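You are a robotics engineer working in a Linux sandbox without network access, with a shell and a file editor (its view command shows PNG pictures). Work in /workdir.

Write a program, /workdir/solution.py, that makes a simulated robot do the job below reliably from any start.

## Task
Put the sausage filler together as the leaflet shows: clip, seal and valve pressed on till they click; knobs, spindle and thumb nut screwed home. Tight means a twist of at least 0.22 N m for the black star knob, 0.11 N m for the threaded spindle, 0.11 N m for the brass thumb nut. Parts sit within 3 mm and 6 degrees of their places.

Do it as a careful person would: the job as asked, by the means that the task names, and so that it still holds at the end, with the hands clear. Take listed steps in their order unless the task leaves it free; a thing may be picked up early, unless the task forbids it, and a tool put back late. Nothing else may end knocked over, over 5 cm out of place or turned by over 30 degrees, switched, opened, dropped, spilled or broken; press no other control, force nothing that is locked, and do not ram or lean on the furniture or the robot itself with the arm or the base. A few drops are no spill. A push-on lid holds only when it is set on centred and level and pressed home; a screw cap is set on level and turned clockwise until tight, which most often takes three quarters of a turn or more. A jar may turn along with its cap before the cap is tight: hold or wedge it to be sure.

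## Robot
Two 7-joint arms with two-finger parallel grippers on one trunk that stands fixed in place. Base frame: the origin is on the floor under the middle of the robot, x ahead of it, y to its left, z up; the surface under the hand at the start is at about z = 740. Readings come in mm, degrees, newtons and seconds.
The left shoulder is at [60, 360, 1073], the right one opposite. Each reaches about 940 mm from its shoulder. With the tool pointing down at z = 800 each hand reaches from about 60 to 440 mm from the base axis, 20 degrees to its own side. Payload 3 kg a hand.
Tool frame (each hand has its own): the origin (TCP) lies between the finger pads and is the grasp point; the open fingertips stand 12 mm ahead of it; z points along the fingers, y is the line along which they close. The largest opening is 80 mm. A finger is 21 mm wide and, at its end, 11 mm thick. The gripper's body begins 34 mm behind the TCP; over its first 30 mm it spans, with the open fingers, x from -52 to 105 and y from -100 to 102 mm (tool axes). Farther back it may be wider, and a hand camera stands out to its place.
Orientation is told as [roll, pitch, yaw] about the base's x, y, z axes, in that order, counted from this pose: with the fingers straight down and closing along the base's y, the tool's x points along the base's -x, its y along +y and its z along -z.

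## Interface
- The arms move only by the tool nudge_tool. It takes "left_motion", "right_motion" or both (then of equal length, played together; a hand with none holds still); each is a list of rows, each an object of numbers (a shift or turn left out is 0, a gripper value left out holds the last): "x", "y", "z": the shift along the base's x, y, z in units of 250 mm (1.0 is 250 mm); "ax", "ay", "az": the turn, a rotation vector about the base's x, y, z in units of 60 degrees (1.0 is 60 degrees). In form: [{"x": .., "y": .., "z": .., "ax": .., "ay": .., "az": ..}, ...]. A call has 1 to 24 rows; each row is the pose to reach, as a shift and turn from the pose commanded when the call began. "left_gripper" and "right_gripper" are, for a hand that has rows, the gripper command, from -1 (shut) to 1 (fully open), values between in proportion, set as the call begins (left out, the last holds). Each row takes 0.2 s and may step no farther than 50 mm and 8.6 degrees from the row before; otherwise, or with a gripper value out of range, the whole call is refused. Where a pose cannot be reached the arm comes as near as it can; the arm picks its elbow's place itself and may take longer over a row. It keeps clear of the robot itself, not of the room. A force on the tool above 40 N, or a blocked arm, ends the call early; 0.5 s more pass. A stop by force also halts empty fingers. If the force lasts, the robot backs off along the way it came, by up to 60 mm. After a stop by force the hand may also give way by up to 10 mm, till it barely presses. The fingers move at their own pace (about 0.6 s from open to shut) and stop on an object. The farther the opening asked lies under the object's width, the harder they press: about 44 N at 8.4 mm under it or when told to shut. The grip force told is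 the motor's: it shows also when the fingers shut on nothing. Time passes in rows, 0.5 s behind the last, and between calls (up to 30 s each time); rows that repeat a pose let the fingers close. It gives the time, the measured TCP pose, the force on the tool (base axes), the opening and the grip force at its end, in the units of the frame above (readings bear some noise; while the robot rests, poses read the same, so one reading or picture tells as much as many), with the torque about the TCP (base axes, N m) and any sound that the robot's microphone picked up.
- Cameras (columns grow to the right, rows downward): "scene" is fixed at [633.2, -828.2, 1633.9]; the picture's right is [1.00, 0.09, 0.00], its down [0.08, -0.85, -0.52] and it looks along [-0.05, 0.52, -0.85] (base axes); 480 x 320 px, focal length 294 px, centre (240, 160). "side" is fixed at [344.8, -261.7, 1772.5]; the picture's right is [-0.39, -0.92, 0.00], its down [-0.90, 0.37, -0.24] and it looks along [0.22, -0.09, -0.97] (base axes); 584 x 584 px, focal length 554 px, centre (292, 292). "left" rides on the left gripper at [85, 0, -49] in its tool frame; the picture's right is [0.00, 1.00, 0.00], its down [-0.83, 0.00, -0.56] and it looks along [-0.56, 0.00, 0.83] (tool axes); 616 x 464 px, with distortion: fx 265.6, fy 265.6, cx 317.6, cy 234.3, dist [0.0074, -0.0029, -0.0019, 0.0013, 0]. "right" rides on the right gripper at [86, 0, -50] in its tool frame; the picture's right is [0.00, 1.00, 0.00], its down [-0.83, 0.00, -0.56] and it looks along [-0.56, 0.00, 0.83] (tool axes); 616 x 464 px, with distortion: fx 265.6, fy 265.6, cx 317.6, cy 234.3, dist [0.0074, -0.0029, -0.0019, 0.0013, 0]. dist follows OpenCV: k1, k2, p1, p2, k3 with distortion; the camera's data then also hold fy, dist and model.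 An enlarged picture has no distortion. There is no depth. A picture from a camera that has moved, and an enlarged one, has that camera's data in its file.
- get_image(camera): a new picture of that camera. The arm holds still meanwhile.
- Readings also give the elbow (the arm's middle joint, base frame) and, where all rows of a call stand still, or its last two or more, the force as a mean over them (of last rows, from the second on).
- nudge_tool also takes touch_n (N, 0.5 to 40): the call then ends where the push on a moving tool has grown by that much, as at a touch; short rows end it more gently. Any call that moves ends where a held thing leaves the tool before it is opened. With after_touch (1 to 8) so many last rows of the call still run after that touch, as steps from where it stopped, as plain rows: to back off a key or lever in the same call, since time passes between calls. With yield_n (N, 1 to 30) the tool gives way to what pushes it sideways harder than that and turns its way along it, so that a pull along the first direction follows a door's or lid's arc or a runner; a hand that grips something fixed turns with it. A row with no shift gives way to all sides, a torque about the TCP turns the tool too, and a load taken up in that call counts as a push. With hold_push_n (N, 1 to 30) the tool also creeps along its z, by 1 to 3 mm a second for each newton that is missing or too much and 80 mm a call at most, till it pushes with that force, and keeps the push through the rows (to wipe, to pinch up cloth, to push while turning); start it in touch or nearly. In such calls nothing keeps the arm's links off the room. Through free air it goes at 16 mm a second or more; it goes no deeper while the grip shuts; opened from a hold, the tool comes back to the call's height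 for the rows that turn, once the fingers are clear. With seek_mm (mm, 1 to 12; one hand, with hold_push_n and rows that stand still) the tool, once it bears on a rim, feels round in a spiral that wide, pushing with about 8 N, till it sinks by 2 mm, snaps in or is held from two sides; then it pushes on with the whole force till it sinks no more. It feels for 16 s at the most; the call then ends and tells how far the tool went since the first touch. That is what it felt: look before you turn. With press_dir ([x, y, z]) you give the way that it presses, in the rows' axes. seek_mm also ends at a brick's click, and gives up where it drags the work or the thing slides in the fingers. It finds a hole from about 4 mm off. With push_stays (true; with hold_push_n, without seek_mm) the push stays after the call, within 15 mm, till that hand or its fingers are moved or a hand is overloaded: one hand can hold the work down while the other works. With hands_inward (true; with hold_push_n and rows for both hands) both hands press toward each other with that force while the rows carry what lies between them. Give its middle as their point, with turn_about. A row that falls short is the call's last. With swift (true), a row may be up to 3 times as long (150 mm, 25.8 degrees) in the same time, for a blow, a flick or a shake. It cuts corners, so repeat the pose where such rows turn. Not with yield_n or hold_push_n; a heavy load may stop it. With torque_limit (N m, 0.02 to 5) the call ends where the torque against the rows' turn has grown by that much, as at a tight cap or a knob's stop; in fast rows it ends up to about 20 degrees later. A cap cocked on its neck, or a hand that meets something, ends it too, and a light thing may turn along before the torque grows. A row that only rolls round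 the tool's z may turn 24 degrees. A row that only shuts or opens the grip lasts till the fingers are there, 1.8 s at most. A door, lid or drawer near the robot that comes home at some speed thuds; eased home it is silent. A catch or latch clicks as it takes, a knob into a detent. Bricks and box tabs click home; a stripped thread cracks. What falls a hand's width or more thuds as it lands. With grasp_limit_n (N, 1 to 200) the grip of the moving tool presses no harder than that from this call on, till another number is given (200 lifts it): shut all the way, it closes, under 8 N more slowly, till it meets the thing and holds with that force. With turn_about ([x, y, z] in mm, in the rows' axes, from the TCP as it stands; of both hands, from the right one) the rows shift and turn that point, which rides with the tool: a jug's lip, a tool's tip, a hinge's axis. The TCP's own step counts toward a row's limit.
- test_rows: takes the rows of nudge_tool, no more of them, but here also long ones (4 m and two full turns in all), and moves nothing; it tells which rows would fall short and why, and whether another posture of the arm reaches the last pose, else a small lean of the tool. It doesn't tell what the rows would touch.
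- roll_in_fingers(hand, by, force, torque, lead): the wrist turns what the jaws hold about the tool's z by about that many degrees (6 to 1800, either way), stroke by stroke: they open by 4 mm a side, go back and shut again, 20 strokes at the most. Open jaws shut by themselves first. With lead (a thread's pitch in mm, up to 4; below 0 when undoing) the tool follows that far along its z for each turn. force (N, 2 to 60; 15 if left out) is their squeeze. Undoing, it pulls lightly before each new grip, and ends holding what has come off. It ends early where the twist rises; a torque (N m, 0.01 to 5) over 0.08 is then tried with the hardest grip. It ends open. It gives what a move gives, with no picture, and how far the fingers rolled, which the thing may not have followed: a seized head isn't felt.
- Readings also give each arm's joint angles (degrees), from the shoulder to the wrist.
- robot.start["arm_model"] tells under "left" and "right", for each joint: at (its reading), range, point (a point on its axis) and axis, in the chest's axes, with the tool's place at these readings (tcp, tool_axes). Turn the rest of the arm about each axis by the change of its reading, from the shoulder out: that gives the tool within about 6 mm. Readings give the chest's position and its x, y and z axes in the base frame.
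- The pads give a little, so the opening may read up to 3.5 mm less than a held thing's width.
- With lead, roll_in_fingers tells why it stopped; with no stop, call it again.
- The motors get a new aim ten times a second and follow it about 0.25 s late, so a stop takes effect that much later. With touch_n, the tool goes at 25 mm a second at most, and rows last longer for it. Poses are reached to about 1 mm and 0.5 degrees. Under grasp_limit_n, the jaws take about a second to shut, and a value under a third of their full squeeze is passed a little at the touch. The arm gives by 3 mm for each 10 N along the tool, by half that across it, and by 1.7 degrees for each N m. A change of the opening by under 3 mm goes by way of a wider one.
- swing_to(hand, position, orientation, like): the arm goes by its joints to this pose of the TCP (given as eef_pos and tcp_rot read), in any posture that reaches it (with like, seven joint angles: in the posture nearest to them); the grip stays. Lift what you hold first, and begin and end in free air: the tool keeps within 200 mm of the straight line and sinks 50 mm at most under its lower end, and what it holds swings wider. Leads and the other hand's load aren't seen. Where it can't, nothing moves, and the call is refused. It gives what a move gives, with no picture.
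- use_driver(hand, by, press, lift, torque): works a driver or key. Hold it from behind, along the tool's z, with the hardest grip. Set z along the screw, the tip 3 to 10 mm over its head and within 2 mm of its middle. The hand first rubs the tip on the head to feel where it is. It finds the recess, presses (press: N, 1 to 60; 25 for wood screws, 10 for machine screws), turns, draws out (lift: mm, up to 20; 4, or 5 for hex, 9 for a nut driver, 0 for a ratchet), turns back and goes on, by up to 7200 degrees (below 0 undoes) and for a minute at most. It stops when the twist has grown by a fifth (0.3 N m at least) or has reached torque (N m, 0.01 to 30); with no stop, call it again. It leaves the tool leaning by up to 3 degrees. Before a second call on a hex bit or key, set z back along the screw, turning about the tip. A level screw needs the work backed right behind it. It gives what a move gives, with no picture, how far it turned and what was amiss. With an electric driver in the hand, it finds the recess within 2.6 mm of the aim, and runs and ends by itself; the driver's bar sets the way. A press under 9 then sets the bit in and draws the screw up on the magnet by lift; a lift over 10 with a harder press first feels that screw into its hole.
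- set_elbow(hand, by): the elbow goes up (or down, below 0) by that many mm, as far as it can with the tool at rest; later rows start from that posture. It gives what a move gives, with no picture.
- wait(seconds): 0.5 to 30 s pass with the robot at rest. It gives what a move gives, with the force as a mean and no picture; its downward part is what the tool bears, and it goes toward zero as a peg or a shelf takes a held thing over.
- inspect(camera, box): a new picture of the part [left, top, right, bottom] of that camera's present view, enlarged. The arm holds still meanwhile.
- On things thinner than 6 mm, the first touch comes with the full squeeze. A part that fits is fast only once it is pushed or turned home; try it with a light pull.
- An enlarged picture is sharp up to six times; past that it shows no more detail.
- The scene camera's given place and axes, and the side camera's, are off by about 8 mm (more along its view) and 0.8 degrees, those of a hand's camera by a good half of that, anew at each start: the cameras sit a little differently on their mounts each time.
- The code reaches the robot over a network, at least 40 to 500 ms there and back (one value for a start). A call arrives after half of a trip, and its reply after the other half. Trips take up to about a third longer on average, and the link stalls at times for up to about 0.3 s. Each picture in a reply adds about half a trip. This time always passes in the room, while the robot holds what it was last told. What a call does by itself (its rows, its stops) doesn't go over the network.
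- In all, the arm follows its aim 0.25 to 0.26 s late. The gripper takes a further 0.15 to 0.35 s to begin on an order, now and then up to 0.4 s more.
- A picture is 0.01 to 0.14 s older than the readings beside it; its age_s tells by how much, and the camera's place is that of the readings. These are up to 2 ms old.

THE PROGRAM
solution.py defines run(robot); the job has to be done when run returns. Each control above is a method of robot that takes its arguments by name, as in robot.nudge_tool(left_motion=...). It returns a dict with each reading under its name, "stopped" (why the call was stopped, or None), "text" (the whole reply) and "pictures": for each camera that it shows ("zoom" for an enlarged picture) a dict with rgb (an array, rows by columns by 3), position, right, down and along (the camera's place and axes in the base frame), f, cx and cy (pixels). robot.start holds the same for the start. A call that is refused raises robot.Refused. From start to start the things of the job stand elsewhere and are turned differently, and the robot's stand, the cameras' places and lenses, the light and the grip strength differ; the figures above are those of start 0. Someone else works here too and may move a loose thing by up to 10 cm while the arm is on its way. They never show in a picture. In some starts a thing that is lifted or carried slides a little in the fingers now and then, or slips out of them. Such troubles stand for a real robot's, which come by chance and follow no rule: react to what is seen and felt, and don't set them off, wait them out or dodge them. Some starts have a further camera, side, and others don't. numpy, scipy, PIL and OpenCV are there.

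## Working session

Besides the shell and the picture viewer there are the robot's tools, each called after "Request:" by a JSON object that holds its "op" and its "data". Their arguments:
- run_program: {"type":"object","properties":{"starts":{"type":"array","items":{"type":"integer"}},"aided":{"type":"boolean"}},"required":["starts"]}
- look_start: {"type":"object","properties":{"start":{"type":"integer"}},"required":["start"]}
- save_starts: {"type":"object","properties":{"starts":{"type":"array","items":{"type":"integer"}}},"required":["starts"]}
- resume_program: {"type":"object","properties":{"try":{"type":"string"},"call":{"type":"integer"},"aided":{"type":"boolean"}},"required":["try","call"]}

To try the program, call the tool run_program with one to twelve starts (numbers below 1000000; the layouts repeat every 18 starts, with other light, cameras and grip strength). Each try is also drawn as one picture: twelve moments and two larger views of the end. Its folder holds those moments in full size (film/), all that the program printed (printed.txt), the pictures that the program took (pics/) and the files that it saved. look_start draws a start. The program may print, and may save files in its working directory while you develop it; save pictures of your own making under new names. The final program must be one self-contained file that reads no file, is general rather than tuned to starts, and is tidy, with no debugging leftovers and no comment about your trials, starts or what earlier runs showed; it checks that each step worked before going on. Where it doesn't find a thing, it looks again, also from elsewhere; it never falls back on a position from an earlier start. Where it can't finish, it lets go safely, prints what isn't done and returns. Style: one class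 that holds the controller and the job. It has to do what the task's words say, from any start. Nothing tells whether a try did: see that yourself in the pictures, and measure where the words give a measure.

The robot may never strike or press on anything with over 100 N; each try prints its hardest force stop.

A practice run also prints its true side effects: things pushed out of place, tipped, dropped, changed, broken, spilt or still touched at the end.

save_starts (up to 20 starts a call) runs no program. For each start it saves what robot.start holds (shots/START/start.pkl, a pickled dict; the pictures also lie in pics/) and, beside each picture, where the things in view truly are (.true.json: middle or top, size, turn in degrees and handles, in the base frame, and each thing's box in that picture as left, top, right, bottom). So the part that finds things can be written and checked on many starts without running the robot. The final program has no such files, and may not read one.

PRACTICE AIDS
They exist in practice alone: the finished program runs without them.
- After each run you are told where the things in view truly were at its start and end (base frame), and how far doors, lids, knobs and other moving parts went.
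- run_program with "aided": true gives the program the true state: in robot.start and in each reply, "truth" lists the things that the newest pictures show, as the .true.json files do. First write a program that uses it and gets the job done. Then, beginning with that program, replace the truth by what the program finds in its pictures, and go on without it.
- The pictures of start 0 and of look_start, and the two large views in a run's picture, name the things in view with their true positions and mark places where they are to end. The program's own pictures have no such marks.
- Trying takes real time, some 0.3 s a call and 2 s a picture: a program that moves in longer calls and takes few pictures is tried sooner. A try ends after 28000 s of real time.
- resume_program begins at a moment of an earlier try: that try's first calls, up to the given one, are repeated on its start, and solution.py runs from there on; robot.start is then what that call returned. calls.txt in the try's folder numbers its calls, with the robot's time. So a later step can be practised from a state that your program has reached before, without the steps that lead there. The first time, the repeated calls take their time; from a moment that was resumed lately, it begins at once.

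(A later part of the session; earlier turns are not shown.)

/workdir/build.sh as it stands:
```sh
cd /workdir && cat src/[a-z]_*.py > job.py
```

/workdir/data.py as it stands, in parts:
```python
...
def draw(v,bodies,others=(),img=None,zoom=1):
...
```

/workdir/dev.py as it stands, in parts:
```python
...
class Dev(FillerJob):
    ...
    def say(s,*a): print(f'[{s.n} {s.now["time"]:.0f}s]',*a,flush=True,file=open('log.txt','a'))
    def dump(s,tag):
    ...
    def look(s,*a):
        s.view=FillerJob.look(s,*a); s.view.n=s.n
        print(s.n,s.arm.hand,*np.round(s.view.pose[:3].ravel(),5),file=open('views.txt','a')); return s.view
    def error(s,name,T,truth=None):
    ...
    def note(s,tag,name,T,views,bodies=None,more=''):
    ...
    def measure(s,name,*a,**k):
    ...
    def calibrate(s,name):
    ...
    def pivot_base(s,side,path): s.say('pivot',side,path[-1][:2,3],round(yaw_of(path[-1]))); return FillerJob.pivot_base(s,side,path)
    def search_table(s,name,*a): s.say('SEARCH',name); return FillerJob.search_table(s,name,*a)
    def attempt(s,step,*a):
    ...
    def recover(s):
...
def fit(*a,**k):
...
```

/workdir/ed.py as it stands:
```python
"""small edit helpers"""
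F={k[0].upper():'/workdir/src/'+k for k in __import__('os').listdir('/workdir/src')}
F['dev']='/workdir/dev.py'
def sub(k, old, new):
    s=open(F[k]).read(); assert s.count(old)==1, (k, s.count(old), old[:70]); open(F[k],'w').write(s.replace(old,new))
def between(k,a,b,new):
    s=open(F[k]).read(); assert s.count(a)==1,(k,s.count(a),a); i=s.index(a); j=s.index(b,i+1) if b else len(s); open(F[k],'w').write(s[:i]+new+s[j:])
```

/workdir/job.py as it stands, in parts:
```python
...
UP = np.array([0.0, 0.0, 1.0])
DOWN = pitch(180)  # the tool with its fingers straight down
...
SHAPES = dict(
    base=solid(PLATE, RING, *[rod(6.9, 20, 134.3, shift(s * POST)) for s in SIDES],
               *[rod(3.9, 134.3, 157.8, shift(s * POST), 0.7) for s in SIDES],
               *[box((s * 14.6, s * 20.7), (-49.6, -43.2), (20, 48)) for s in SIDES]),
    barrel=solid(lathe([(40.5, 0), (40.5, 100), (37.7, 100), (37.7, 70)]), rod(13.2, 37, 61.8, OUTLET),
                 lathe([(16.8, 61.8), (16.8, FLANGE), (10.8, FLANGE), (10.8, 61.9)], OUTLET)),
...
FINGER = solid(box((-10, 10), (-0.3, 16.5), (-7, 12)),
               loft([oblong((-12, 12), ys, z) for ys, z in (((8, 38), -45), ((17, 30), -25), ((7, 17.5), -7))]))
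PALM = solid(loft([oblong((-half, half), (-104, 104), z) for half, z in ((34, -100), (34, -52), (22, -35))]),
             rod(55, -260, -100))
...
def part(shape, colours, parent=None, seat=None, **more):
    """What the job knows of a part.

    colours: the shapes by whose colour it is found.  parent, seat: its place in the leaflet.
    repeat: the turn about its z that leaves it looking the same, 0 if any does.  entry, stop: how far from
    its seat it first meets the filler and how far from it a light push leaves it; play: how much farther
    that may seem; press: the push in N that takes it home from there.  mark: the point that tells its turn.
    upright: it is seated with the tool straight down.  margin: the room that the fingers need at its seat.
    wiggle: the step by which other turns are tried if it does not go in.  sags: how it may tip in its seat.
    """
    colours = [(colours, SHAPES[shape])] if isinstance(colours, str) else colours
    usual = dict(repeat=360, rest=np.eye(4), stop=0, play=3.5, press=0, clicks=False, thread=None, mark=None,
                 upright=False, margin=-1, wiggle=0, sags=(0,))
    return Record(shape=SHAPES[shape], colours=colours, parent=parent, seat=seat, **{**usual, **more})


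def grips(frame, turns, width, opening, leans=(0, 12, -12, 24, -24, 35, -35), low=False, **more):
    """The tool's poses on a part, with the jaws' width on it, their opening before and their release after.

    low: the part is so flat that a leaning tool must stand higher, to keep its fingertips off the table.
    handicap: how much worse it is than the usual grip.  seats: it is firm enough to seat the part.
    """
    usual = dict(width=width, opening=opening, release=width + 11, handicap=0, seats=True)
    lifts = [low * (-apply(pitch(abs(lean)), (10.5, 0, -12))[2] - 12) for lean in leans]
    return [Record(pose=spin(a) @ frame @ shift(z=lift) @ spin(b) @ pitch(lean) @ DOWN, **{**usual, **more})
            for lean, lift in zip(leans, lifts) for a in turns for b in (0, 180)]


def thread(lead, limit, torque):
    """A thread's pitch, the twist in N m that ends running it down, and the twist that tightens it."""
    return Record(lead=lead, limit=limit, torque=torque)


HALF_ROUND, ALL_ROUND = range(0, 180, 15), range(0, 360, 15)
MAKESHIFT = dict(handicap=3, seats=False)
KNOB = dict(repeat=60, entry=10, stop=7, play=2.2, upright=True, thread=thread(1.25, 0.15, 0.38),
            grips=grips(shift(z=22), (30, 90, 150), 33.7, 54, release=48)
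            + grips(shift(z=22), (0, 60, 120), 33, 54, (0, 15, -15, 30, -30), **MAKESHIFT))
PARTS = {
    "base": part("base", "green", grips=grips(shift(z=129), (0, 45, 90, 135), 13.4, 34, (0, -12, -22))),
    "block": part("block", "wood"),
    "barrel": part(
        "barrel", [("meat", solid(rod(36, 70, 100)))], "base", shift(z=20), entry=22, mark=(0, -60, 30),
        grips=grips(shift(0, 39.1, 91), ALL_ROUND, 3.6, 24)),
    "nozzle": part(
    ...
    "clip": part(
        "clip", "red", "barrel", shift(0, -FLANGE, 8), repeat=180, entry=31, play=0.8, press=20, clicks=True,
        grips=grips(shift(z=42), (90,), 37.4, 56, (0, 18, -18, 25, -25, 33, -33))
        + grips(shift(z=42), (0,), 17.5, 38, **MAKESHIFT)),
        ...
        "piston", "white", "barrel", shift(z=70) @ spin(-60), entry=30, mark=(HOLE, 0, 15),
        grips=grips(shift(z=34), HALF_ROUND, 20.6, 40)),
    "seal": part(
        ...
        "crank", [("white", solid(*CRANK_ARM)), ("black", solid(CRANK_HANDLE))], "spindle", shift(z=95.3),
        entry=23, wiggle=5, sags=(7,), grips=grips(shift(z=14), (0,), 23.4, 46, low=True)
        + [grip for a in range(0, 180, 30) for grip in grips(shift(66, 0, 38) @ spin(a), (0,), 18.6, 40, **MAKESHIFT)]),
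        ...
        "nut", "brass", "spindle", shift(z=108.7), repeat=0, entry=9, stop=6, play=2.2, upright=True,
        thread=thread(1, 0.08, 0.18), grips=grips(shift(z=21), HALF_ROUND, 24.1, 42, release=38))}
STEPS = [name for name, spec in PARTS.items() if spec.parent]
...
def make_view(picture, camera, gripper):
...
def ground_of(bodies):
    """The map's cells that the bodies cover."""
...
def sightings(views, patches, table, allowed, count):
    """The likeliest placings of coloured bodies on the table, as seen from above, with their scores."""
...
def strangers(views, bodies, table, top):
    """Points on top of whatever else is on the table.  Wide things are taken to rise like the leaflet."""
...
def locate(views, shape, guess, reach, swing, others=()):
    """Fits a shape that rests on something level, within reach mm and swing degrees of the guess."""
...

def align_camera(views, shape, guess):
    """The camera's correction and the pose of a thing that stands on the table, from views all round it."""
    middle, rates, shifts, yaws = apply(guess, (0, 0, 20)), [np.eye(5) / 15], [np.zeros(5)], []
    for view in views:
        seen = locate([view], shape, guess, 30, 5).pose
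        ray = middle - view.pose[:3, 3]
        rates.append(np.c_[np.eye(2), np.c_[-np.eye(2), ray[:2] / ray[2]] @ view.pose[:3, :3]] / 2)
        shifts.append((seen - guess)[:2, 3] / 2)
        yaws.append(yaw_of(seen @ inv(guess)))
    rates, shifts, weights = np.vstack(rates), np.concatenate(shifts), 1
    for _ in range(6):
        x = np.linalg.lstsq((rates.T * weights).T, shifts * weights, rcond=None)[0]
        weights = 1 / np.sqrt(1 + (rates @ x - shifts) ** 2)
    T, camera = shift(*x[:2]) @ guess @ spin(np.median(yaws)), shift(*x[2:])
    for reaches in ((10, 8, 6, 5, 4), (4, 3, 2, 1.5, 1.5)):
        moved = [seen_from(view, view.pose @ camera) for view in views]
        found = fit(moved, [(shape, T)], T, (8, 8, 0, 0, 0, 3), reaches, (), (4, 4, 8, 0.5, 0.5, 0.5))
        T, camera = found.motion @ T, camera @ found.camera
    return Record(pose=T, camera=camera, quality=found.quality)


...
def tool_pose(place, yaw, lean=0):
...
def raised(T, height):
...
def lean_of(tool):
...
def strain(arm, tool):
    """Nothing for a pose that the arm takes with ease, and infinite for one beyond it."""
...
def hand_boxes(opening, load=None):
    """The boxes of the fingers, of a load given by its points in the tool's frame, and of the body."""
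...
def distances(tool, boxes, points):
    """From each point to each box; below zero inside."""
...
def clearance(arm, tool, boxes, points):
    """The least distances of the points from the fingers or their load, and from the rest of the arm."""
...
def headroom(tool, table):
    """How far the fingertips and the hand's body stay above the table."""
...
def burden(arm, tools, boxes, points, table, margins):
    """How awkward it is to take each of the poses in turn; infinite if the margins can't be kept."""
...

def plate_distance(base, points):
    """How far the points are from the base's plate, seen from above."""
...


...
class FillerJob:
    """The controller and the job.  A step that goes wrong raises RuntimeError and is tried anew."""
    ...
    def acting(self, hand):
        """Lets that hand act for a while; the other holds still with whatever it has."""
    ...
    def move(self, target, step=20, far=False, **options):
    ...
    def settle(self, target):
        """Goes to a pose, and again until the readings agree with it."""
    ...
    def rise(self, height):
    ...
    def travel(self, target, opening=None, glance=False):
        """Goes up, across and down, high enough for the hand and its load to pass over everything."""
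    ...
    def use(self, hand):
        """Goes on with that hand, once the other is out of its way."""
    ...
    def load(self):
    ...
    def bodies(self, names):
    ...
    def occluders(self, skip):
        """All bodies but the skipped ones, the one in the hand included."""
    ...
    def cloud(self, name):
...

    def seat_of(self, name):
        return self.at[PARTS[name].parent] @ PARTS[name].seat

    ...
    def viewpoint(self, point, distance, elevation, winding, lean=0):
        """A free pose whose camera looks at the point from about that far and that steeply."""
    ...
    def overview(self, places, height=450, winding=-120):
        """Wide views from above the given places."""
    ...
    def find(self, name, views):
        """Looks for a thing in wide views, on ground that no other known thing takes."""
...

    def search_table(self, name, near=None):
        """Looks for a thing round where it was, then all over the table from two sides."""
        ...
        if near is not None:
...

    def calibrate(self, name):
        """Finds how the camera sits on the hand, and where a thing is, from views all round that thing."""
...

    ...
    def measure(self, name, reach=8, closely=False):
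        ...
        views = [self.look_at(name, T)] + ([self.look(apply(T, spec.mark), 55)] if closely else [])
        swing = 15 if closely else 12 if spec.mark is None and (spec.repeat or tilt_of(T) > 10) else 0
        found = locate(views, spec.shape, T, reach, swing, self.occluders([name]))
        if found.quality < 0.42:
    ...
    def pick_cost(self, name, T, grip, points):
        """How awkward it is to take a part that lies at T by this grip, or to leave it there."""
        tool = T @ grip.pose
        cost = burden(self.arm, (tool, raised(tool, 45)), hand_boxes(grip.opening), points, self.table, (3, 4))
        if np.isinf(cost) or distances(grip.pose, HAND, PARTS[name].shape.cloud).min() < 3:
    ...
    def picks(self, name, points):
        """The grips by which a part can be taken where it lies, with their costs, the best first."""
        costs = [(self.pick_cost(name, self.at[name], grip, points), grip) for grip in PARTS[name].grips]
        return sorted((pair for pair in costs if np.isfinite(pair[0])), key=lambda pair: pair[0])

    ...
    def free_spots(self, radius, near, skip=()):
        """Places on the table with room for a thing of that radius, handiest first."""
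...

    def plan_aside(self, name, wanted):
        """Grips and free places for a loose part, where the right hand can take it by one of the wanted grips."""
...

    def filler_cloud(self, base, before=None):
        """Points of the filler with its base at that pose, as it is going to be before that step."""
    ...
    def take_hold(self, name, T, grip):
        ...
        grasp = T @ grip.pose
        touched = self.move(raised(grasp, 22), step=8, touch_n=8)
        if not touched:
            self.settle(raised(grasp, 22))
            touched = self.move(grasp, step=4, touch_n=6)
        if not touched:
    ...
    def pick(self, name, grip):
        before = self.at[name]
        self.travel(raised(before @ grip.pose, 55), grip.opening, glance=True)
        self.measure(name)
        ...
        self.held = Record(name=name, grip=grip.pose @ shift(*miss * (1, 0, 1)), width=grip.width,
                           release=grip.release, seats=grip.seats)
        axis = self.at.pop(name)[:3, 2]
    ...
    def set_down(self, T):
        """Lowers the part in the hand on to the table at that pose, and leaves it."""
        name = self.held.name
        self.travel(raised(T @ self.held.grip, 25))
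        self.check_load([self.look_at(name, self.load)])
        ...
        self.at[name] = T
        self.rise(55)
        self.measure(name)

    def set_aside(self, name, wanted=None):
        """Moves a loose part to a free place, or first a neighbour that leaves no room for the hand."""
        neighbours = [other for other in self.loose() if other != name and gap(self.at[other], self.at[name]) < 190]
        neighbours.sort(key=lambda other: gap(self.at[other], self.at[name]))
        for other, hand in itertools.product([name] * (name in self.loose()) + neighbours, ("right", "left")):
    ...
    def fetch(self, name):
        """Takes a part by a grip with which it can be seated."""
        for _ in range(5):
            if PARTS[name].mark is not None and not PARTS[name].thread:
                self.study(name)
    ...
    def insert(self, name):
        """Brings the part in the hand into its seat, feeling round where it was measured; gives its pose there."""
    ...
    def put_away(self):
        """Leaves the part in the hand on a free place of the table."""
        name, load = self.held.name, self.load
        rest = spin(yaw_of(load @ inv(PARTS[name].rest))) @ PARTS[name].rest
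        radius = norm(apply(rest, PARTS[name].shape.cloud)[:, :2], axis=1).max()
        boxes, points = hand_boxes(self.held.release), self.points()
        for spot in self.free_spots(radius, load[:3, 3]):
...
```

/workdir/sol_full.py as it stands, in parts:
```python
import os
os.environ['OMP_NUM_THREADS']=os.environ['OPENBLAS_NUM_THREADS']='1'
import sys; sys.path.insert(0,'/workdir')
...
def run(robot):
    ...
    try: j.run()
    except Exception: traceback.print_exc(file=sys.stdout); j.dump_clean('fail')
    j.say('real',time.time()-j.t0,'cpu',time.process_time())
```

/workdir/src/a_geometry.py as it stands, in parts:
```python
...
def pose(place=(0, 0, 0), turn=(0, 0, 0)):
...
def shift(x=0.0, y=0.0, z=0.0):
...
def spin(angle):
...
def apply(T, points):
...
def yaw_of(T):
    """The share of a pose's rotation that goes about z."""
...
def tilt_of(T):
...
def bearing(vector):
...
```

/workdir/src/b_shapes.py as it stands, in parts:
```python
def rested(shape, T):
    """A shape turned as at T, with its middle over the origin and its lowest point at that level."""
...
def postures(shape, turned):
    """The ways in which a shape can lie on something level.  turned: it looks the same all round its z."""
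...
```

```bash
cd /workdir && cat > e4.py <<'E'
from ed import *
sub('C','''    wiggle: the step by which''','''    waist: where it can be squeezed from any side to stand it up.
    wiggle: the step by which''')
sub('C','wiggle=0, sags=(0,))','waist=None, wiggle=0, sags=(0,))')
sub('C','handicap=0, seats=True)\n','handicap=0, seats=True, turning=False)\n')
sub('C','''def thread(lead''','''def waist(frame, turns, width, most=180):
    """A place at which the fingers can take a part while leaning by up to so many degrees from its z."""
    return Record(frame=frame, turns=turns, width=width, leans=range(-most, most + 1, 9))


def turning_grips(name, T):
    """The grips by which a fallen part can be turned about a level line between the fingers."""
    place = PARTS[name].waist
    level = [a for a in place.turns if abs((T @ spin(a) @ place.frame)[2, 1]) < 0.14]
    found = grips(place.frame, level, place.width, min(place.width + 20, 80), place.leans, seats=False, turning=True)
    return [Record(**{**vars(grip), "pose": grip.pose @ shift(z=-back)}) for grip in found for back in (0, 4, 7)
            if (T @ grip.pose)[2, 2] < -0.55]


def hover(T, grip, distance):
    """The tool's pose that far before it takes a part that is at T."""
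    return T @ grip.pose @ shift(z=-distance) if grip.turning else raised(T @ grip.pose, distance)


def thread(lead''')
sub('C','''thread=thread(1.25, 0.15, 0.38),
''','''thread=thread(1.25, 0.15, 0.38),
            waist=waist(shift(z=19), HALF_ROUND, 33.7),
''')
sub('C','''        grips=grips(shift(0, 39.1, 91), ALL_ROUND, 3.6, 24)),''','''        waist=waist(shift(0, 38.5, 90), ALL_ROUND, 5, 54), grips=grips(shift(0, 39.1, 91), ALL_ROUND, 3.6, 24)),''')
sub('C','''press=20, clicks=True,
        grips=grips(shift(z=42), (90,)''','''press=20, clicks=True,
        waist=waist(shift(z=38), (90,), 37.4), grips=grips(shift(z=42), (90,)''')
sub('C','''        grips=grips(shift(z=34), HALF_ROUND, 20.6, 40)),''','''        waist=waist(shift(z=5), HALF_ROUND, 72.6), grips=grips(shift(z=34), HALF_ROUND, 20.6, 40)),''')
sub('C','''entry=23, wiggle=5, sags=(7,), grips=grips(''','''entry=23, wiggle=5, sags=(7,), waist=waist(shift(66, 0, 32), (0,), 18.6, 63),
        grips=grips(''')
sub('C','waist(shift(66, 0, 32), (0,)','waist(shift(66, 0, 32) @ spin(90), (0,)')
sub('C','''        thread=thread(1, 0.08, 0.18), grips=''','''        thread=thread(1, 0.08, 0.18), waist=waist(shift(z=17), HALF_ROUND, 24.1),
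        grips=''')
sub('E','''def align_camera(''','''def locate_fallen(views, name, place, others):
    """Fits a part that lies near a place in whatever posture; it is given the benefit of standing upright."""
    spec, found = PARTS[name], []
    for rest in postures(spec.shape, spec.repeat <= 90 or name == "piston"):
        swing = 180 if 5 < tilt_of(rest) < 175 else spec.repeat / 2
        located = locate(views, spec.shape, shift(*place) @ rest, 24, swing, others)
        found.append((located.quality + 0.08 * (tilt_of(rest) < 5), located.pose))
    T = max(found, key=lambda pair: pair[0])[1]
    slack = (2, 2, 1, 3, 3, 3) if tilt_of(T) > 5 else (2, 2, 0, 0, 0, 3)
    found = fit(views, [(spec.shape, T)], shift(*apply(T, spec.shape.cloud.mean(0))), slack, (3, 2, 1.2, 1), others)
    return Record(pose=found.motion @ T, quality=found.quality)


def clusters(points, radius, count):
    """The middles of the densest heaps of points, as seen from above."""
    middles, points = [], points[:, :2]
    while len(points) and len(middles) < count:
        near = norm(points[:, None] - points, axis=2) < radius
        middles.append(points[near[near.sum(1).argmax()]].mean(0))
        points = points[norm(points - middles[-1], axis=1) > 1.3 * radius]
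    return middles


def align_camera(''')
sub('G','''    def seat_of(self, name):''','''    def fallen(self, name):
        return PARTS[name].waist is not None and tilt_of(self.at[name]) > 30

    def seat_of(self, name):''')
between('G','    def search_table(self, name, near=None):','    def calibrate(self, name):','''    def examine(self, name, place):
        """Looks from three sides at a part that may have fallen near a place, and tells whether it is there."""
        size, views = norm(np.ptp(PARTS[name].shape.cloud, axis=0)), []
        place = np.array([*place[:2], self.table + 20 * (plate_distance(self.at["base"], [(*place[:2], 0)])[0] == 0)])
        for winding in (-115, -25, 65):
            self.travel(self.viewpoint(place, 170 + size / 2, 60, winding), 80)
            views.append(self.look(place + size / 4 * UP, size + 60))
        found = locate_fallen(views, name, place, self.occluders([name]))
        if found.quality > 0.6:
            self.at[name] = found.pose
        return found.quality > 0.6

    def find_fallen(self, name, views):
        """Looks closer at whatever in the wide views is new or has the colour of a part that was lost."""
        spec, others = PARTS[name], [other for other in self.at if other != name]
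        radius = norm(np.ptp(spec.shape.cloud, axis=0)) / 2.5
        new = strangers(views, self.bodies(others), self.table, self.top)
        new = new[norm(new[:, None, :2] - self.strangers[:, :2], axis=2).min(1, initial=99) > 20]
        free = self.top & (ground_of(self.bodies(set(others) - {"base"})) == 0)
        patches = [(colour, shape, spec.rest) for colour, shape in spec.colours]
        places = [T[:2, 3] for score, T in sightings(views, patches, self.table, free, 2) if score > 0.45]
        places = sorted(places + clusters(new, radius, 3), key=lambda place: norm(place - self.at[name][:2, 3]))
        return any(self.examine(name, place) for place in places)

    def search_table(self, name, near=None):
        """Looks for a thing round where it was, then all over the table from two sides."""
        tours = [([(x, y) for y in (-700, -480, -260, -40, 180)], 420, winding)
                 for x, winding in ((480, -100), (700, -60))]
        if near is not None:
            tours.insert(0, ([near[:2] + offset for offset in ((-50, -90), (-50, 90), (40, 0))], 330, -100))
        for tour in tours:
            views = self.overview(*tour)
            found = self.find(name, views)
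            if near is not None and PARTS[name].waist:
                found = found and self.examine(name, self.cloud(name).mean(0)) or self.find_fallen(name, views)
            if found:
                return
        raise RuntimeError(f"the {name} is not to be seen")

''')
sub('G','''        swing = 15 if closely else 12 if spec.mark is None and (spec.repeat or tilt_of(T) > 10) else 0
''','''        swing = 15 if closely else 12 if tilt_of(T) > 10 or spec.repeat and spec.mark is None else 0
''')
sub('H','''        cost = burden(self.arm, (tool, raised(tool, 45)), hand_boxes''','''        cost = burden(self.arm, (tool, hover(T, grip, 45)), hand_boxes''')
sub('H','''        costs = [(self.pick_cost(name, self.at[name], grip, points), grip) for grip in PARTS[name].grips]
''','''        choice = turning_grips(name, self.at[name]) if self.fallen(name) else PARTS[name].grips
        costs = [(self.pick_cost(name, self.at[name], grip, points), grip) for grip in choice]
''')
between('H','    def plan_aside(self, name, wanted):','    def filler_cloud(','''    def ways_up(self, name, picks):
        """For a fallen part: costs, grips and the postures in which they leave it upright, or first on its side."""
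        goal, ways = 90 * (tilt_of(self.at[name]) > 140), []
        for cost, grip in picks:
            heading = yaw_of(self.at[name] @ grip.pose @ DOWN)
            for lean in range(-54, 55, 3):
                T = rested(PARTS[name].shape, tool_pose((0, 0, 0), heading, lean) @ inv(grip.pose))
                if abs(tilt_of(T) - goal) < 18 and (np.array(headroom(T @ grip.pose, 0)) > (1.5, 8.5)).all():
                    ways.append((cost + abs(tilt_of(T) - goal) / 2, grip, T))
        return sorted(ways, key=lambda way: way[0])

    def plan_aside(self, name, wanted):
        """Grips and free places for a loose part, where the right hand can take it by one of the wanted grips."""
        shape, points = PARTS[name].shape, self.points([name])
        later, picks, options = np.vstack([points, self.reserved]), self.picks(name, points), []
        if self.fallen(name):
            ways, wanted = self.ways_up(name, picks)[:16], []
        else:
            ways = [(cost, grip, rested(shape, self.at[name])) for cost, grip in picks[:8]]
        if not ways:
            return []
        radius = norm(apply(ways[0][2], shape.cloud)[:, :2], axis=1).max()
        for rank, spot in enumerate(self.free_spots(radius, self.cloud(name).mean(0), [name])[:90:3]):
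            for angle in range(-180, 180, 30):
                place = shift(*spot) @ spin(angle)
                with self.acting("right"):
                    again = [self.pick_cost(name, place @ ways[0][2], grip, later) for grip in wanted[:12]]
                again = min(again, default=0) + rank / 4 + abs(angle) / 180
                options += [(cost + again + self.pick_cost(name, place @ T, grip, points), grip, place @ T)
                            for cost, grip, T in ways if np.isfinite(again)]
            if rank >= 2 and any(np.isfinite(cost) for cost, _, _ in options):
                break
        return [(grip, T) for cost, grip, T in sorted(options, key=lambda entry: entry[0])[:8] if np.isfinite(cost)]

''')
sub('I','''        touched = self.move(raised(grasp, 22), step=8, touch_n=8)
        if not touched:
            self.settle(raised(grasp, 22))
''','''        touched = self.move(hover(T, grip, 22), step=8, touch_n=8)
        if not touched:
            self.settle(hover(T, grip, 22))
''')
sub('I','self.travel(raised(before @ grip.pose, 55), grip.opening, glance=True)','self.travel(hover(before, grip, 55), grip.opening, glance=True)')
sub('I','''        self.rise(55)
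        self.measure(name)
''','''        self.rise(55)
        if not turned:
            self.measure(name)
        elif not self.examine(name, self.cloud(name).mean(0)):
            self.lost.add(name)
            raise RuntimeError(f"the {name} did not stay where it was set down")
''')
sub('I','''        name = self.held.name
        self.travel(raised(T @ self.held.grip, 25))''','''        name, turned = self.held.name, self.held.turning
        self.travel(raised(T @ self.held.grip, 25))''')
sub('I','release=grip.release, seats=grip.seats)','release=grip.release, seats=grip.seats, turning=grip.turning)')
sub('I','''        for _ in range(5):
            if PARTS[name].mark is not None''','''        for _ in range(7):
            if self.fallen(name):
                self.set_aside(name)
                continue
            if PARTS[name].mark is not None''')
sub('I','''        rest = spin(yaw_of(load @ inv(PARTS[name].rest))) @ PARTS[name].rest
''','''        rest = spin(yaw_of(load @ inv(PARTS[name].rest))) @ PARTS[name].rest
        rest = rested(PARTS[name].shape, load if self.held.turning else rest)
''')
sub('dev','''    def search_table(s''','''    def examine(s,name,place):
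        r=FillerJob.examine(s,name,place); s.note('examine',name,s.at[name],[s.view],more=f'{place} {r}'); return r
    def search_table(s''')
E
python e4.py; sh build.sh; cat > t10.py <<'E'
from dev import *
import json,sys
from PIL import Image
d='runs/033_start34/'
s=Dev(None,d+'state_133_trouble.pkl')
V={int(l.split()[0]):l.split()[2:] for l in open(d+'views.txt')}
def view(n):
    j=json.load(open(d+f'pics/{n:03d}_zoom.json')); j['rgb']=np.array(Image.open(d+f'pics/{n:03d}_zoom.png').convert('RGB'))
    T=np.eye(4); T[:3]=np.array(V[n],float).reshape(3,4); tool=T@inv(s.arm.mount)
    return make_view(j,T,[(PALM, tool)] + [(FINGER, tool @ spin(a) @ shift(y=40)) for a in (0, 180)])
ns=[n for n in V if 133<n<165]; print(ns, s.at['barrel'][:3,3])
views=[view(n) for n in ns[:3]]
s.examine=lambda name,place: print('examine',place)
print(s.find('barrel',views)); t=time.time(); s.find_fallen('barrel',views); print(time.time()-t)
t=time.time(); f=locate_fallen(views,'barrel',np.array([680,-45,740.]),s.occluders(['barrel'])); print(f.quality,apply(f.pose,(0,0,50)),tilt_of(f.pose),time.time()-t)
cv2.imwrite('m.png',np.hstack([draw(v,[(SHAPES['barrel'],f.pose)],[]) for v in views[:2]])[...,::-1])
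s.at['barrel']=f.pose
for hand in ('right','left'):
  with s.acting(hand):
    t=time.time(); pk=s.picks('barrel',s.points(['barrel'])); print(hand,len(pk),time.time()-t)
    pl=s.plan_aside('barrel',[]); print(time.time()-t,[(round(lean_of(f.pose@g.pose)),round(lean_of(T@g.pose)),round(tilt_of(T)),T[:2,3]) for g,T in pl])
E
python t10.py
```

```text
[137, 141, 144, 147, 149, 151, 153, 155, 157, 159, 161, 163] [814.3 -65.8 885.1]Traceback (most recent call last):
  File "/workdir/t10.py", line 12, in <module>
    views=[view(n) for n in ns[:3]]
           ~~~~^^^
  File "/workdir/t10.py", line 8, in view
    j=json.load(open(d+f'pics/{n:03d}_zoom.json')); j['rgb']=np.array(Image.open(d+f'pics/{n:03d}_zoom.png').convert('RGB'))
                ~~~~^^^^^^^^^^^^^^^^^^^^^^^^^^^^^
FileNotFoundError: [Errno 2] No such file or directory: 'runs/033_start34/pics/141_zoom.json'
```

```bash
cd /workdir && sed -i "s|^def view(n):|import glob\nP=dict(zip(V,sorted(int(f.split('/')[-1][:3]) for f in glob.glob(d+'pics/*_zoom.png'))))\ndef view(n):|; s|{n:03d}|{P[n]:03d}|g" t10.py && python t10.py
```

```text
[137, 141, 144, 147, 149, 151, 153, 155, 157, 159, 161, 163] [814.3 -65.8 885.1]
False
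examine [684.9 -49.4]
examine [ 912.5 -195. ]
examine [575.  -87.5]
examine [1135.4  -37.5]
examine [ 880.3 -633.4]
0.34855198860168457
0.9084175084175085 [681.3 -47.4 780.7] 90.01347064975195 9.13503360748291
right 0 0.025716543197631836
0.050985097885131836 []
left 0 0.07834410667419434
0.15950584411621094 []
```

```bash
cd /workdir && cat >> t10.py <<'E'
pickle.dump(f.pose,open('lying.pkl','wb'))
T=f.pose; print(T[:3,2],T[:3,3]); pts=s.points(['barrel'])
for g in turning_grips('barrel',T):
    tool=T@g.pose
    print(tool[:3,3],round(lean_of(tool)),round(tool[2,0],1),round(strain(s.arm,tool),1),np.array(headroom(tool,740)),np.array(clearance(s.arm,tool,hand_boxes(g.opening),pts)),round(distances(g.pose, HAND, SHAPES['barrel'].cloud).min(),1))
E
python t10.py | tail -n +12 | awk 'NR%3==1'
```

```text
left 0 0.08405423164367676
[626.  -48.  785.8] 37 0.6 3.9 [25.8 39.9] [17.4  3.9] -12.0
[626.  -47.9 775.8] 37 0.6 4.0 [16.  30.7] [ 8.7 -6.4] -11.9
[ 679.2 -102.6  775.5] 37 0.6 inf [15.4 29.6] [ 4.4 -0.9] -12.0
[ 679.3 -102.7  785.5] 37 0.6 inf [25.7 40.4] [12.4 -3.3] -11.9
[626.  -48.  785.8] 46 0.7 3.9 [25.8 32.8] [13.8 -4.2] -7.2
[626.  -47.9 775.8] 45 0.7 inf [15.9 23.6] [ 3.3 -9.8] -7.2
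[ 679.2 -102.6  775.5] 46 0.7 inf [15.4 22.4] [ 5.1 -0.2] -7.2
[ 679.3 -102.7  785.5] 45 0.7 inf [25.7 33.3] [13.9 -8.2] -7.2
[626.  -48.  785.8] 54 0.8 3.9 [26.1 25.7] [ 9.5 -7. ] -1.6
[626.  -47.9 775.8] 54 0.8 inf [16.3 16.4] [ -2.5 -17.6] -1.6
[ 679.2 -102.6  775.5] 54 0.8 inf [15.8 15.3] [ 5.5 -4.7] -1.6
[ 679.3 -102.7  785.5] 54 0.8 inf [26.1 26.2] [ 14.9 -11.9] -1.6
[626.  -48.  785.8] 54 -0.8 0 [ 26.1 -15.1] [ 9.5 -4.7] -1.6
[626.  -47.9 775.8] 54 -0.8 0 [ 16.3 -25.1] [ -2.5 -17.6] -1.6
[ 679.2 -102.6  775.5] 54 -0.8 0 [ 15.8 -25.5] [  5.5 -16.8] -1.6
[ 679.3 -102.7  785.5] 54 -0.8 0 [ 26.1 -15.3] [ 14.9 -16. ] -1.6
[626.  -48.  785.8] 46 -0.7 0 [25.8  1.5] [13.8 -0.2] -7.2
[626.  -47.9 775.8] 45 -0.7 0 [15.9 -8.5] [ 3.3 -9.8] -7.2
[ 679.2 -102.6  775.5] 46 -0.7 0 [15.4 -8.9] [  5.1 -16.4] -7.2
[ 679.3 -102.7  785.5] 45 -0.7 0 [25.7  1.3] [ 13.9 -10.1] -7.2
[626.  -48.  785.8] 37 -0.6 0 [25.8 19.1] [17.4  6.5] -12.0
[626.  -47.9 775.8] 37 -0.6 0 [16.   9.2] [ 8.7 -3.3] -11.9
[ 679.2 -102.6  775.5] 37 -0.6 0 [15.4  8.7] [ 4.4 -5.9] -12.0
[ 679.3 -102.7  785.5] 37 -0.6 0 [25.7 18.9] [12.4 -3.3] -11.9
```

View /workdir/m.png

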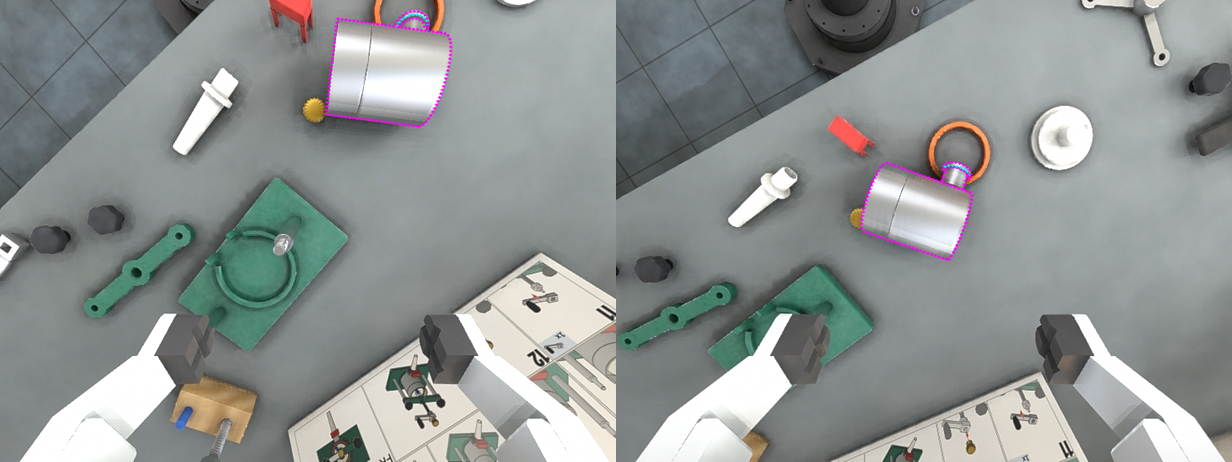

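```bash
cd /workdir && python - <<'E'
from ed import *
sub('C','leans=range(-most, most + 1, 9))','leans=range(-most, most + 1, 6))')
sub('C','[2, 2] < -0.55]','[2, 2] < -0.38]')
sub('C','(0,), 18.6, 63)','(0,), 18.6, 60)')
E
sh build.sh; cat > t11.py <<'E'
from dev import *
s=Dev(None,'runs/033_start34/state_133_trouble.pkl')
s.at['barrel']=T=pickle.load(open('lying.pkl','rb'))
for hand in ('right','left'):
  for skip in ([],['nut'],['nut','clip'],['nut','clip','nozzle','seal']):
    with s.acting(hand):
      print(hand,skip,len(s.picks('barrel',s.points(['barrel']+skip))))
for n in ('nut','clip'): s.at.pop(n)
for hand in ('right','left'):
  with s.acting(hand):
    t=time.time(); pl=s.plan_aside('barrel',[]); print(time.time()-t,[(round(lean_of(T@g.pose)),round(lean_of(U@g.pose)),round(tilt_of(U)),U[:2,3]) for g,U in pl])
# small parts in every posture
s=Dev(None,'runs/032_start6/state_221_nozzle.pkl')
for n in ('clip','piston','knob 1','crank','nut'):
    sp=PARTS[n]; old=s.at[n]
    spot=s.free_spots(50,np.array([500,-200,740]),[n])[0]
    for P in postures(sp.shape,sp.repeat<=90 or n=='piston'):
        if tilt_of(P)<5: continue
        out=[]
        for yaw in range(0,360,60):
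            s.at[n]=shift(*spot)@spin(yaw)@P; r='-'
            for hand in ('right','left'):
                with s.acting(hand):
                    t=time.time(); pk=s.picks(n,s.points([n])); w=s.ways_up(n,pk)
                    if w: r=f'{hand[0]}{len(w)}:{tilt_of(w[0][2]):.0f}'; break
                    r+=str(len(pk))
            out.append(r)
        print(n,round(tilt_of(P)),round(bearing(-P[2,:2])),out,round(time.time()-t,1))
    s.at[n]=old
E
python t11.py
```

```text
right [] 0
right ['nut'] 0
right ['nut', 'clip'] 0
right ['nut', 'clip', 'nozzle', 'seal'] 0
left [] 0
left ['nut'] 0
left ['nut', 'clip'] 12
left ['nut', 'clip', 'nozzle', 'seal'] 15
0.03665351867675781 []
0.4999387264251709 [(54, 36, 0, array([ 688. , -102.3])), (54, 36, 0, array([687.4, -95.5])), (54, 36, 0, array([686.8, -93.2])), (54, 36, 0, array([683.5, -89.9])), (54, 36, 0, array([588. , 122.7])), (54, 36, 0, array([588.6, 125. ])), (54, 36, 0, array([681.8, -88.2])), (54, 36, 0, array([677.3, -87. ]))]
clip 90 -90 ['-1010', '-1010', '-910', '-1010', '-109', '-1010'] 0.0
clip 90 90 ['-1010', '-1010', '-910', '-1010', '-109', '-1010'] 0.0
clip 90 -180 ['-00', '-00', '-00', '-00', '-00', '-00'] 0.0
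clip 90 0 ['-00', '-00', '-00', '-00', '-00', '-00'] 0.0
clip 180 0 ['-00', '-00', '-00', '-00', '-00', '-00'] 0.0
piston 127 0 ['-4140', '-1332', '-3313', '-3426', '-1836', '-4422'] 0.1
piston 180 0 ['r300:93', 'r303:93', 'r305:93', 'r303:93', 'r315:93', 'r305:93'] 3.8
knob 1 180 0 ['-4240', '-4240', '-4240', '-4240', '-4240', '-4240'] 0.3
knob 1 61 0 ['r58:0', 'r3:12', 'r159:0', 'r120:0', 'r48:0', 'r74:3'] 0.3
knob 1 90 0 ['-4440', '-1840', 'r7:15', '-4844', '-1846', '-4421'] 0.1
crank 90 -88 ['-00', '-00', '-00', '-00', '-00', '-00'] 0.0
crank 90 88 ['-00', '-00', '-00', '-00', '-00', '-00'] 0.0
crank 156 180 ['-00', '-00', '-00', '-00', '-00', '-00'] 0.0
crank 90 0 ['-00', '-00', '-00', '-00', '-00', '-00'] 0.0
nut 180 0 ['-00', '-00', '-00', '-00', '-00', '-00'] 0.2
nut 74 0 ['r3:12', 'l3:15', 'r23:0', 'r11:9', 'r8:9', 'r6:9'] 0.2
nut 90 0 ['-2523', '-1022', 'r2:15', '-2624', '-1023', '-2512'] 0.1
```

```bash
cd /workdir && cat > e5.py <<'E'
from ed import *
between('C','def turning_grips(name, T):','def hover(','')
sub('C','waist(shift(0, 38.5, 90), ALL_ROUND, 5, 54)','waist(shift(0, 38.5, 93), ALL_ROUND, 5, 48)')
s=open(F['C']).read(); i=s.index('def hover('); j=s.index('def thread('); hover=s[i:j]; open(F['C'],'w').write(s[:i]+s[j:])
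sub('F','def plate_distance(',hover+'''def turning_grips(name, T, table):
    """The grips by which a fallen part can be turned about a level line between the fingers."""
    place, found = PARTS[name].waist, []
    level = [a for a in place.turns if abs((T @ spin(a) @ place.frame)[2, 1]) < 0.14]
    for grip in grips(place.frame, level, place.width, min(place.width + 20, 80), place.leans, turning=True):
        tool = T @ grip.pose
        lift = max(0, 2 - headroom(tool, table)[0])
        if lean_of(tool) < 68 and lift < 10:
            found.append(Record(**{**vars(grip), "pose": inv(T) @ raised(tool, lift), "seats": False}))
    return found


def tipping(shape, grip, heading):
    """Poses in which a held shape can be left on the table, each with the tilt at which it comes to rest."""
    poses = [rested(shape, tool_pose((0, 0, 0), heading, lean) @ inv(grip)) for lean in range(-150, 151, 3)]
    heights = np.pad([apply(T, shape.cloud.mean(0))[2] for T in poses], 1, constant_values=np.inf)
    ends = np.arange(len(poses)) + np.argmin([heights[:-2], heights[1:-1], heights[2:]], axis=0) - 1
    for _ in range(7):
        ends = ends[ends]
    return [(poses[k], tilt_of(poses[ends[k]])) for k in range(32, 69)
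            if ends[k - 2] == ends[k + 2] and (np.array(headroom(poses[k] @ grip, 0)) > (1.5, 8.5)).all()]


def plate_distance(''')
sub('H','turning_grips(name, self.at[name]) if','turning_grips(name, self.at[name], self.table) if')
between('H','    def ways_up(self, name, picks):','    def plan_aside(','''    def ways_up(self, name, picks):
        """Costs, grips and poses that leave a fallen part upright, or at least nearer to it, the best first."""
        T = self.at[name]
        ways = [(cost + tilt / 3 + abs(tilt_of(end) - tilt) / 3, grip, end) for cost, grip in picks[:60]
                for end, tilt in tipping(PARTS[name].shape, grip.pose, yaw_of(T @ grip.pose @ DOWN))
                if tilt < tilt_of(T) - 10]
        return sorted(ways, key=lambda way: way[0])

''')
E
python e5.py; sh build.sh; python t11.py
```

```text
right [] 0
right ['nut'] 0
right ['nut', 'clip'] 0
right ['nut', 'clip', 'nozzle', 'seal'] 0
left [] 0
left ['nut'] 0
left ['nut', 'clip'] 4
left ['nut', 'clip', 'nozzle', 'seal'] 5
0.009088516235351562 []
0.40091776847839355 [(60, 30, 0, array([683.3, -89.7])), (60, 30, 0, array([588. , 122.9])), (60, 30, 0, array([587.3, 129.7])), (60, 30, 0, array([677.1, -87. ])), (60, 30, 0, array([687.3, -95.3])), (60, 30, 0, array([585.3, 116.7])), (60, 30, 0, array([579.7, 112.7])), (60, 30, 0, array([670.3, -87.7]))]
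clip 90 -90 ['r3:12', 'r3:9', 'r2:9', 'r3:12', 'r1:12', 'r2:9'] 0.2
clip 90 90 ['r3:12', 'r3:9', 'r2:9', 'r3:12', 'r1:12', 'r2:9'] 0.2
clip 90 -180 ['-00', '-00', '-00', '-00', '-00', '-00'] 0.0
clip 90 0 ['-00', '-00', '-00', '-00', '-00', '-00'] 0.0
clip 180 0 ['r22:120', 'r44:120', 'r44:120', 'r22:120', 'r44:120', 'r44:120'] 0.1
piston 127 0 ['-99', '-26', '-62', '-64', '-36', '-105'] 0.1
piston 180 0 ['r821:129', 'r821:129', 'r821:129', 'r821:129', 'r821:129', 'r821:129'] 1.2
knob 1 180 0 ['-136133', '-136133', '-136133', '-136133', '-136133', '-136133'] 0.7
knob 1 61 0 ['r22:3', 'l12:12', 'r58:0', 'r45:0', 'r20:0', 'r21:6'] 0.1
knob 1 90 0 ['r77:60', 'r11:66', 'r128:18', 'r129:60', 'r45:60', 'r67:57'] 0.1
crank 90 -88 ['r3:24', '-00', 'r3:24', '-00', 'l3:24', '-00'] 0.0
crank 90 88 ['r3:24', '-00', 'r24:6', 'r3:24', '-00', '-00'] 0.0
crank 156 180 ['-00', '-00', '-00', '-00', '-00', '-00'] 0.0
crank 90 0 ['-00', '-00', '-00', '-00', '-00', '-00'] 0.0
nut 180 0 ['-4240', '-4240', '-4240', '-4240', '-4240', '-4240'] 0.4
nut 74 0 ['r9:18', 'l1:24', 'r28:6', 'r17:12', 'r9:12', 'r4:18'] 0.1
nut 90 0 ['r85:75', 'r7:75', 'r135:18', 'r139:24', 'r51:75', 'r73:75'] 0.1
```

```bash
cd /workdir && head -c 300 runs/033_start34/printed.txt; cat > sol_topple.py <<'E'
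import os
os.environ['OMP_NUM_THREADS']=os.environ['OPENBLAS_NUM_THREADS']='1'
import sys; sys.path.insert(0,'/workdir')
from dev import *
class Lay(Dev):
    """practice: lays parts on their side on purpose, to rehearse standing them up"""
    laying=None
    def fallen(s,name): return name==s.laying or Dev.fallen(s,name)
    def ways_up(s,name,picks):
        if name!=s.laying: return Dev.ways_up(s,name,picks)
        T=s.at[name]
        picks=[p for p in picks if (T@p[1].pose)[2,0]<-0.3]
        return sorted([(c+abs(tilt_of(e)-t)/3,g,e) for c,g in picks[:80] for e,t in tipping(PARTS[name].shape,g.pose,yaw_of(T@g.pose@DOWN)) if 50<t<100],key=lambda w:w[0])
    def survey(s):
        Dev.survey(s)
        k=int(abs(s.at['base'][0,3]+s.at['base'][1,3])+abs(s.at['nut'][0,3]))%3
        for name in (['barrel','knob 1'],['barrel','nut'],['barrel','clip'])[k]:
            s.laying=name; s.say('===== lay',name)
            try: s.set_aside(name)
            except RuntimeError as e:
                s.say('!!!!! TROUBLE laying',e); s.laying=None
                if s.held: s.put_away()
            s.laying=None; s.use('right'); s.lost.add(name); s.recover()
def run(robot):
    j=Lay(robot)
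    try: j.run()
    except Exception: traceback.print_exc(file=sys.stdout); j.dump('fail')
    j.say('real',time.time()-j.t0,'cpu',time.process_time())
E
sed -i 's/dump_clean/dump/' sol_full.py; cp sol_topple.py solution.py; python -c "import solution"
```

```text
Trying again, since the barrel slipped out of the fingers.
Trying again, since the barrel slipped out of the fingers.
Trying again, since the barrel is not to be seen.
Trying again, since the barrel is not to be seen.
Trying again, since the barrel is not to be seen.
Trying again, since the barrel i
```

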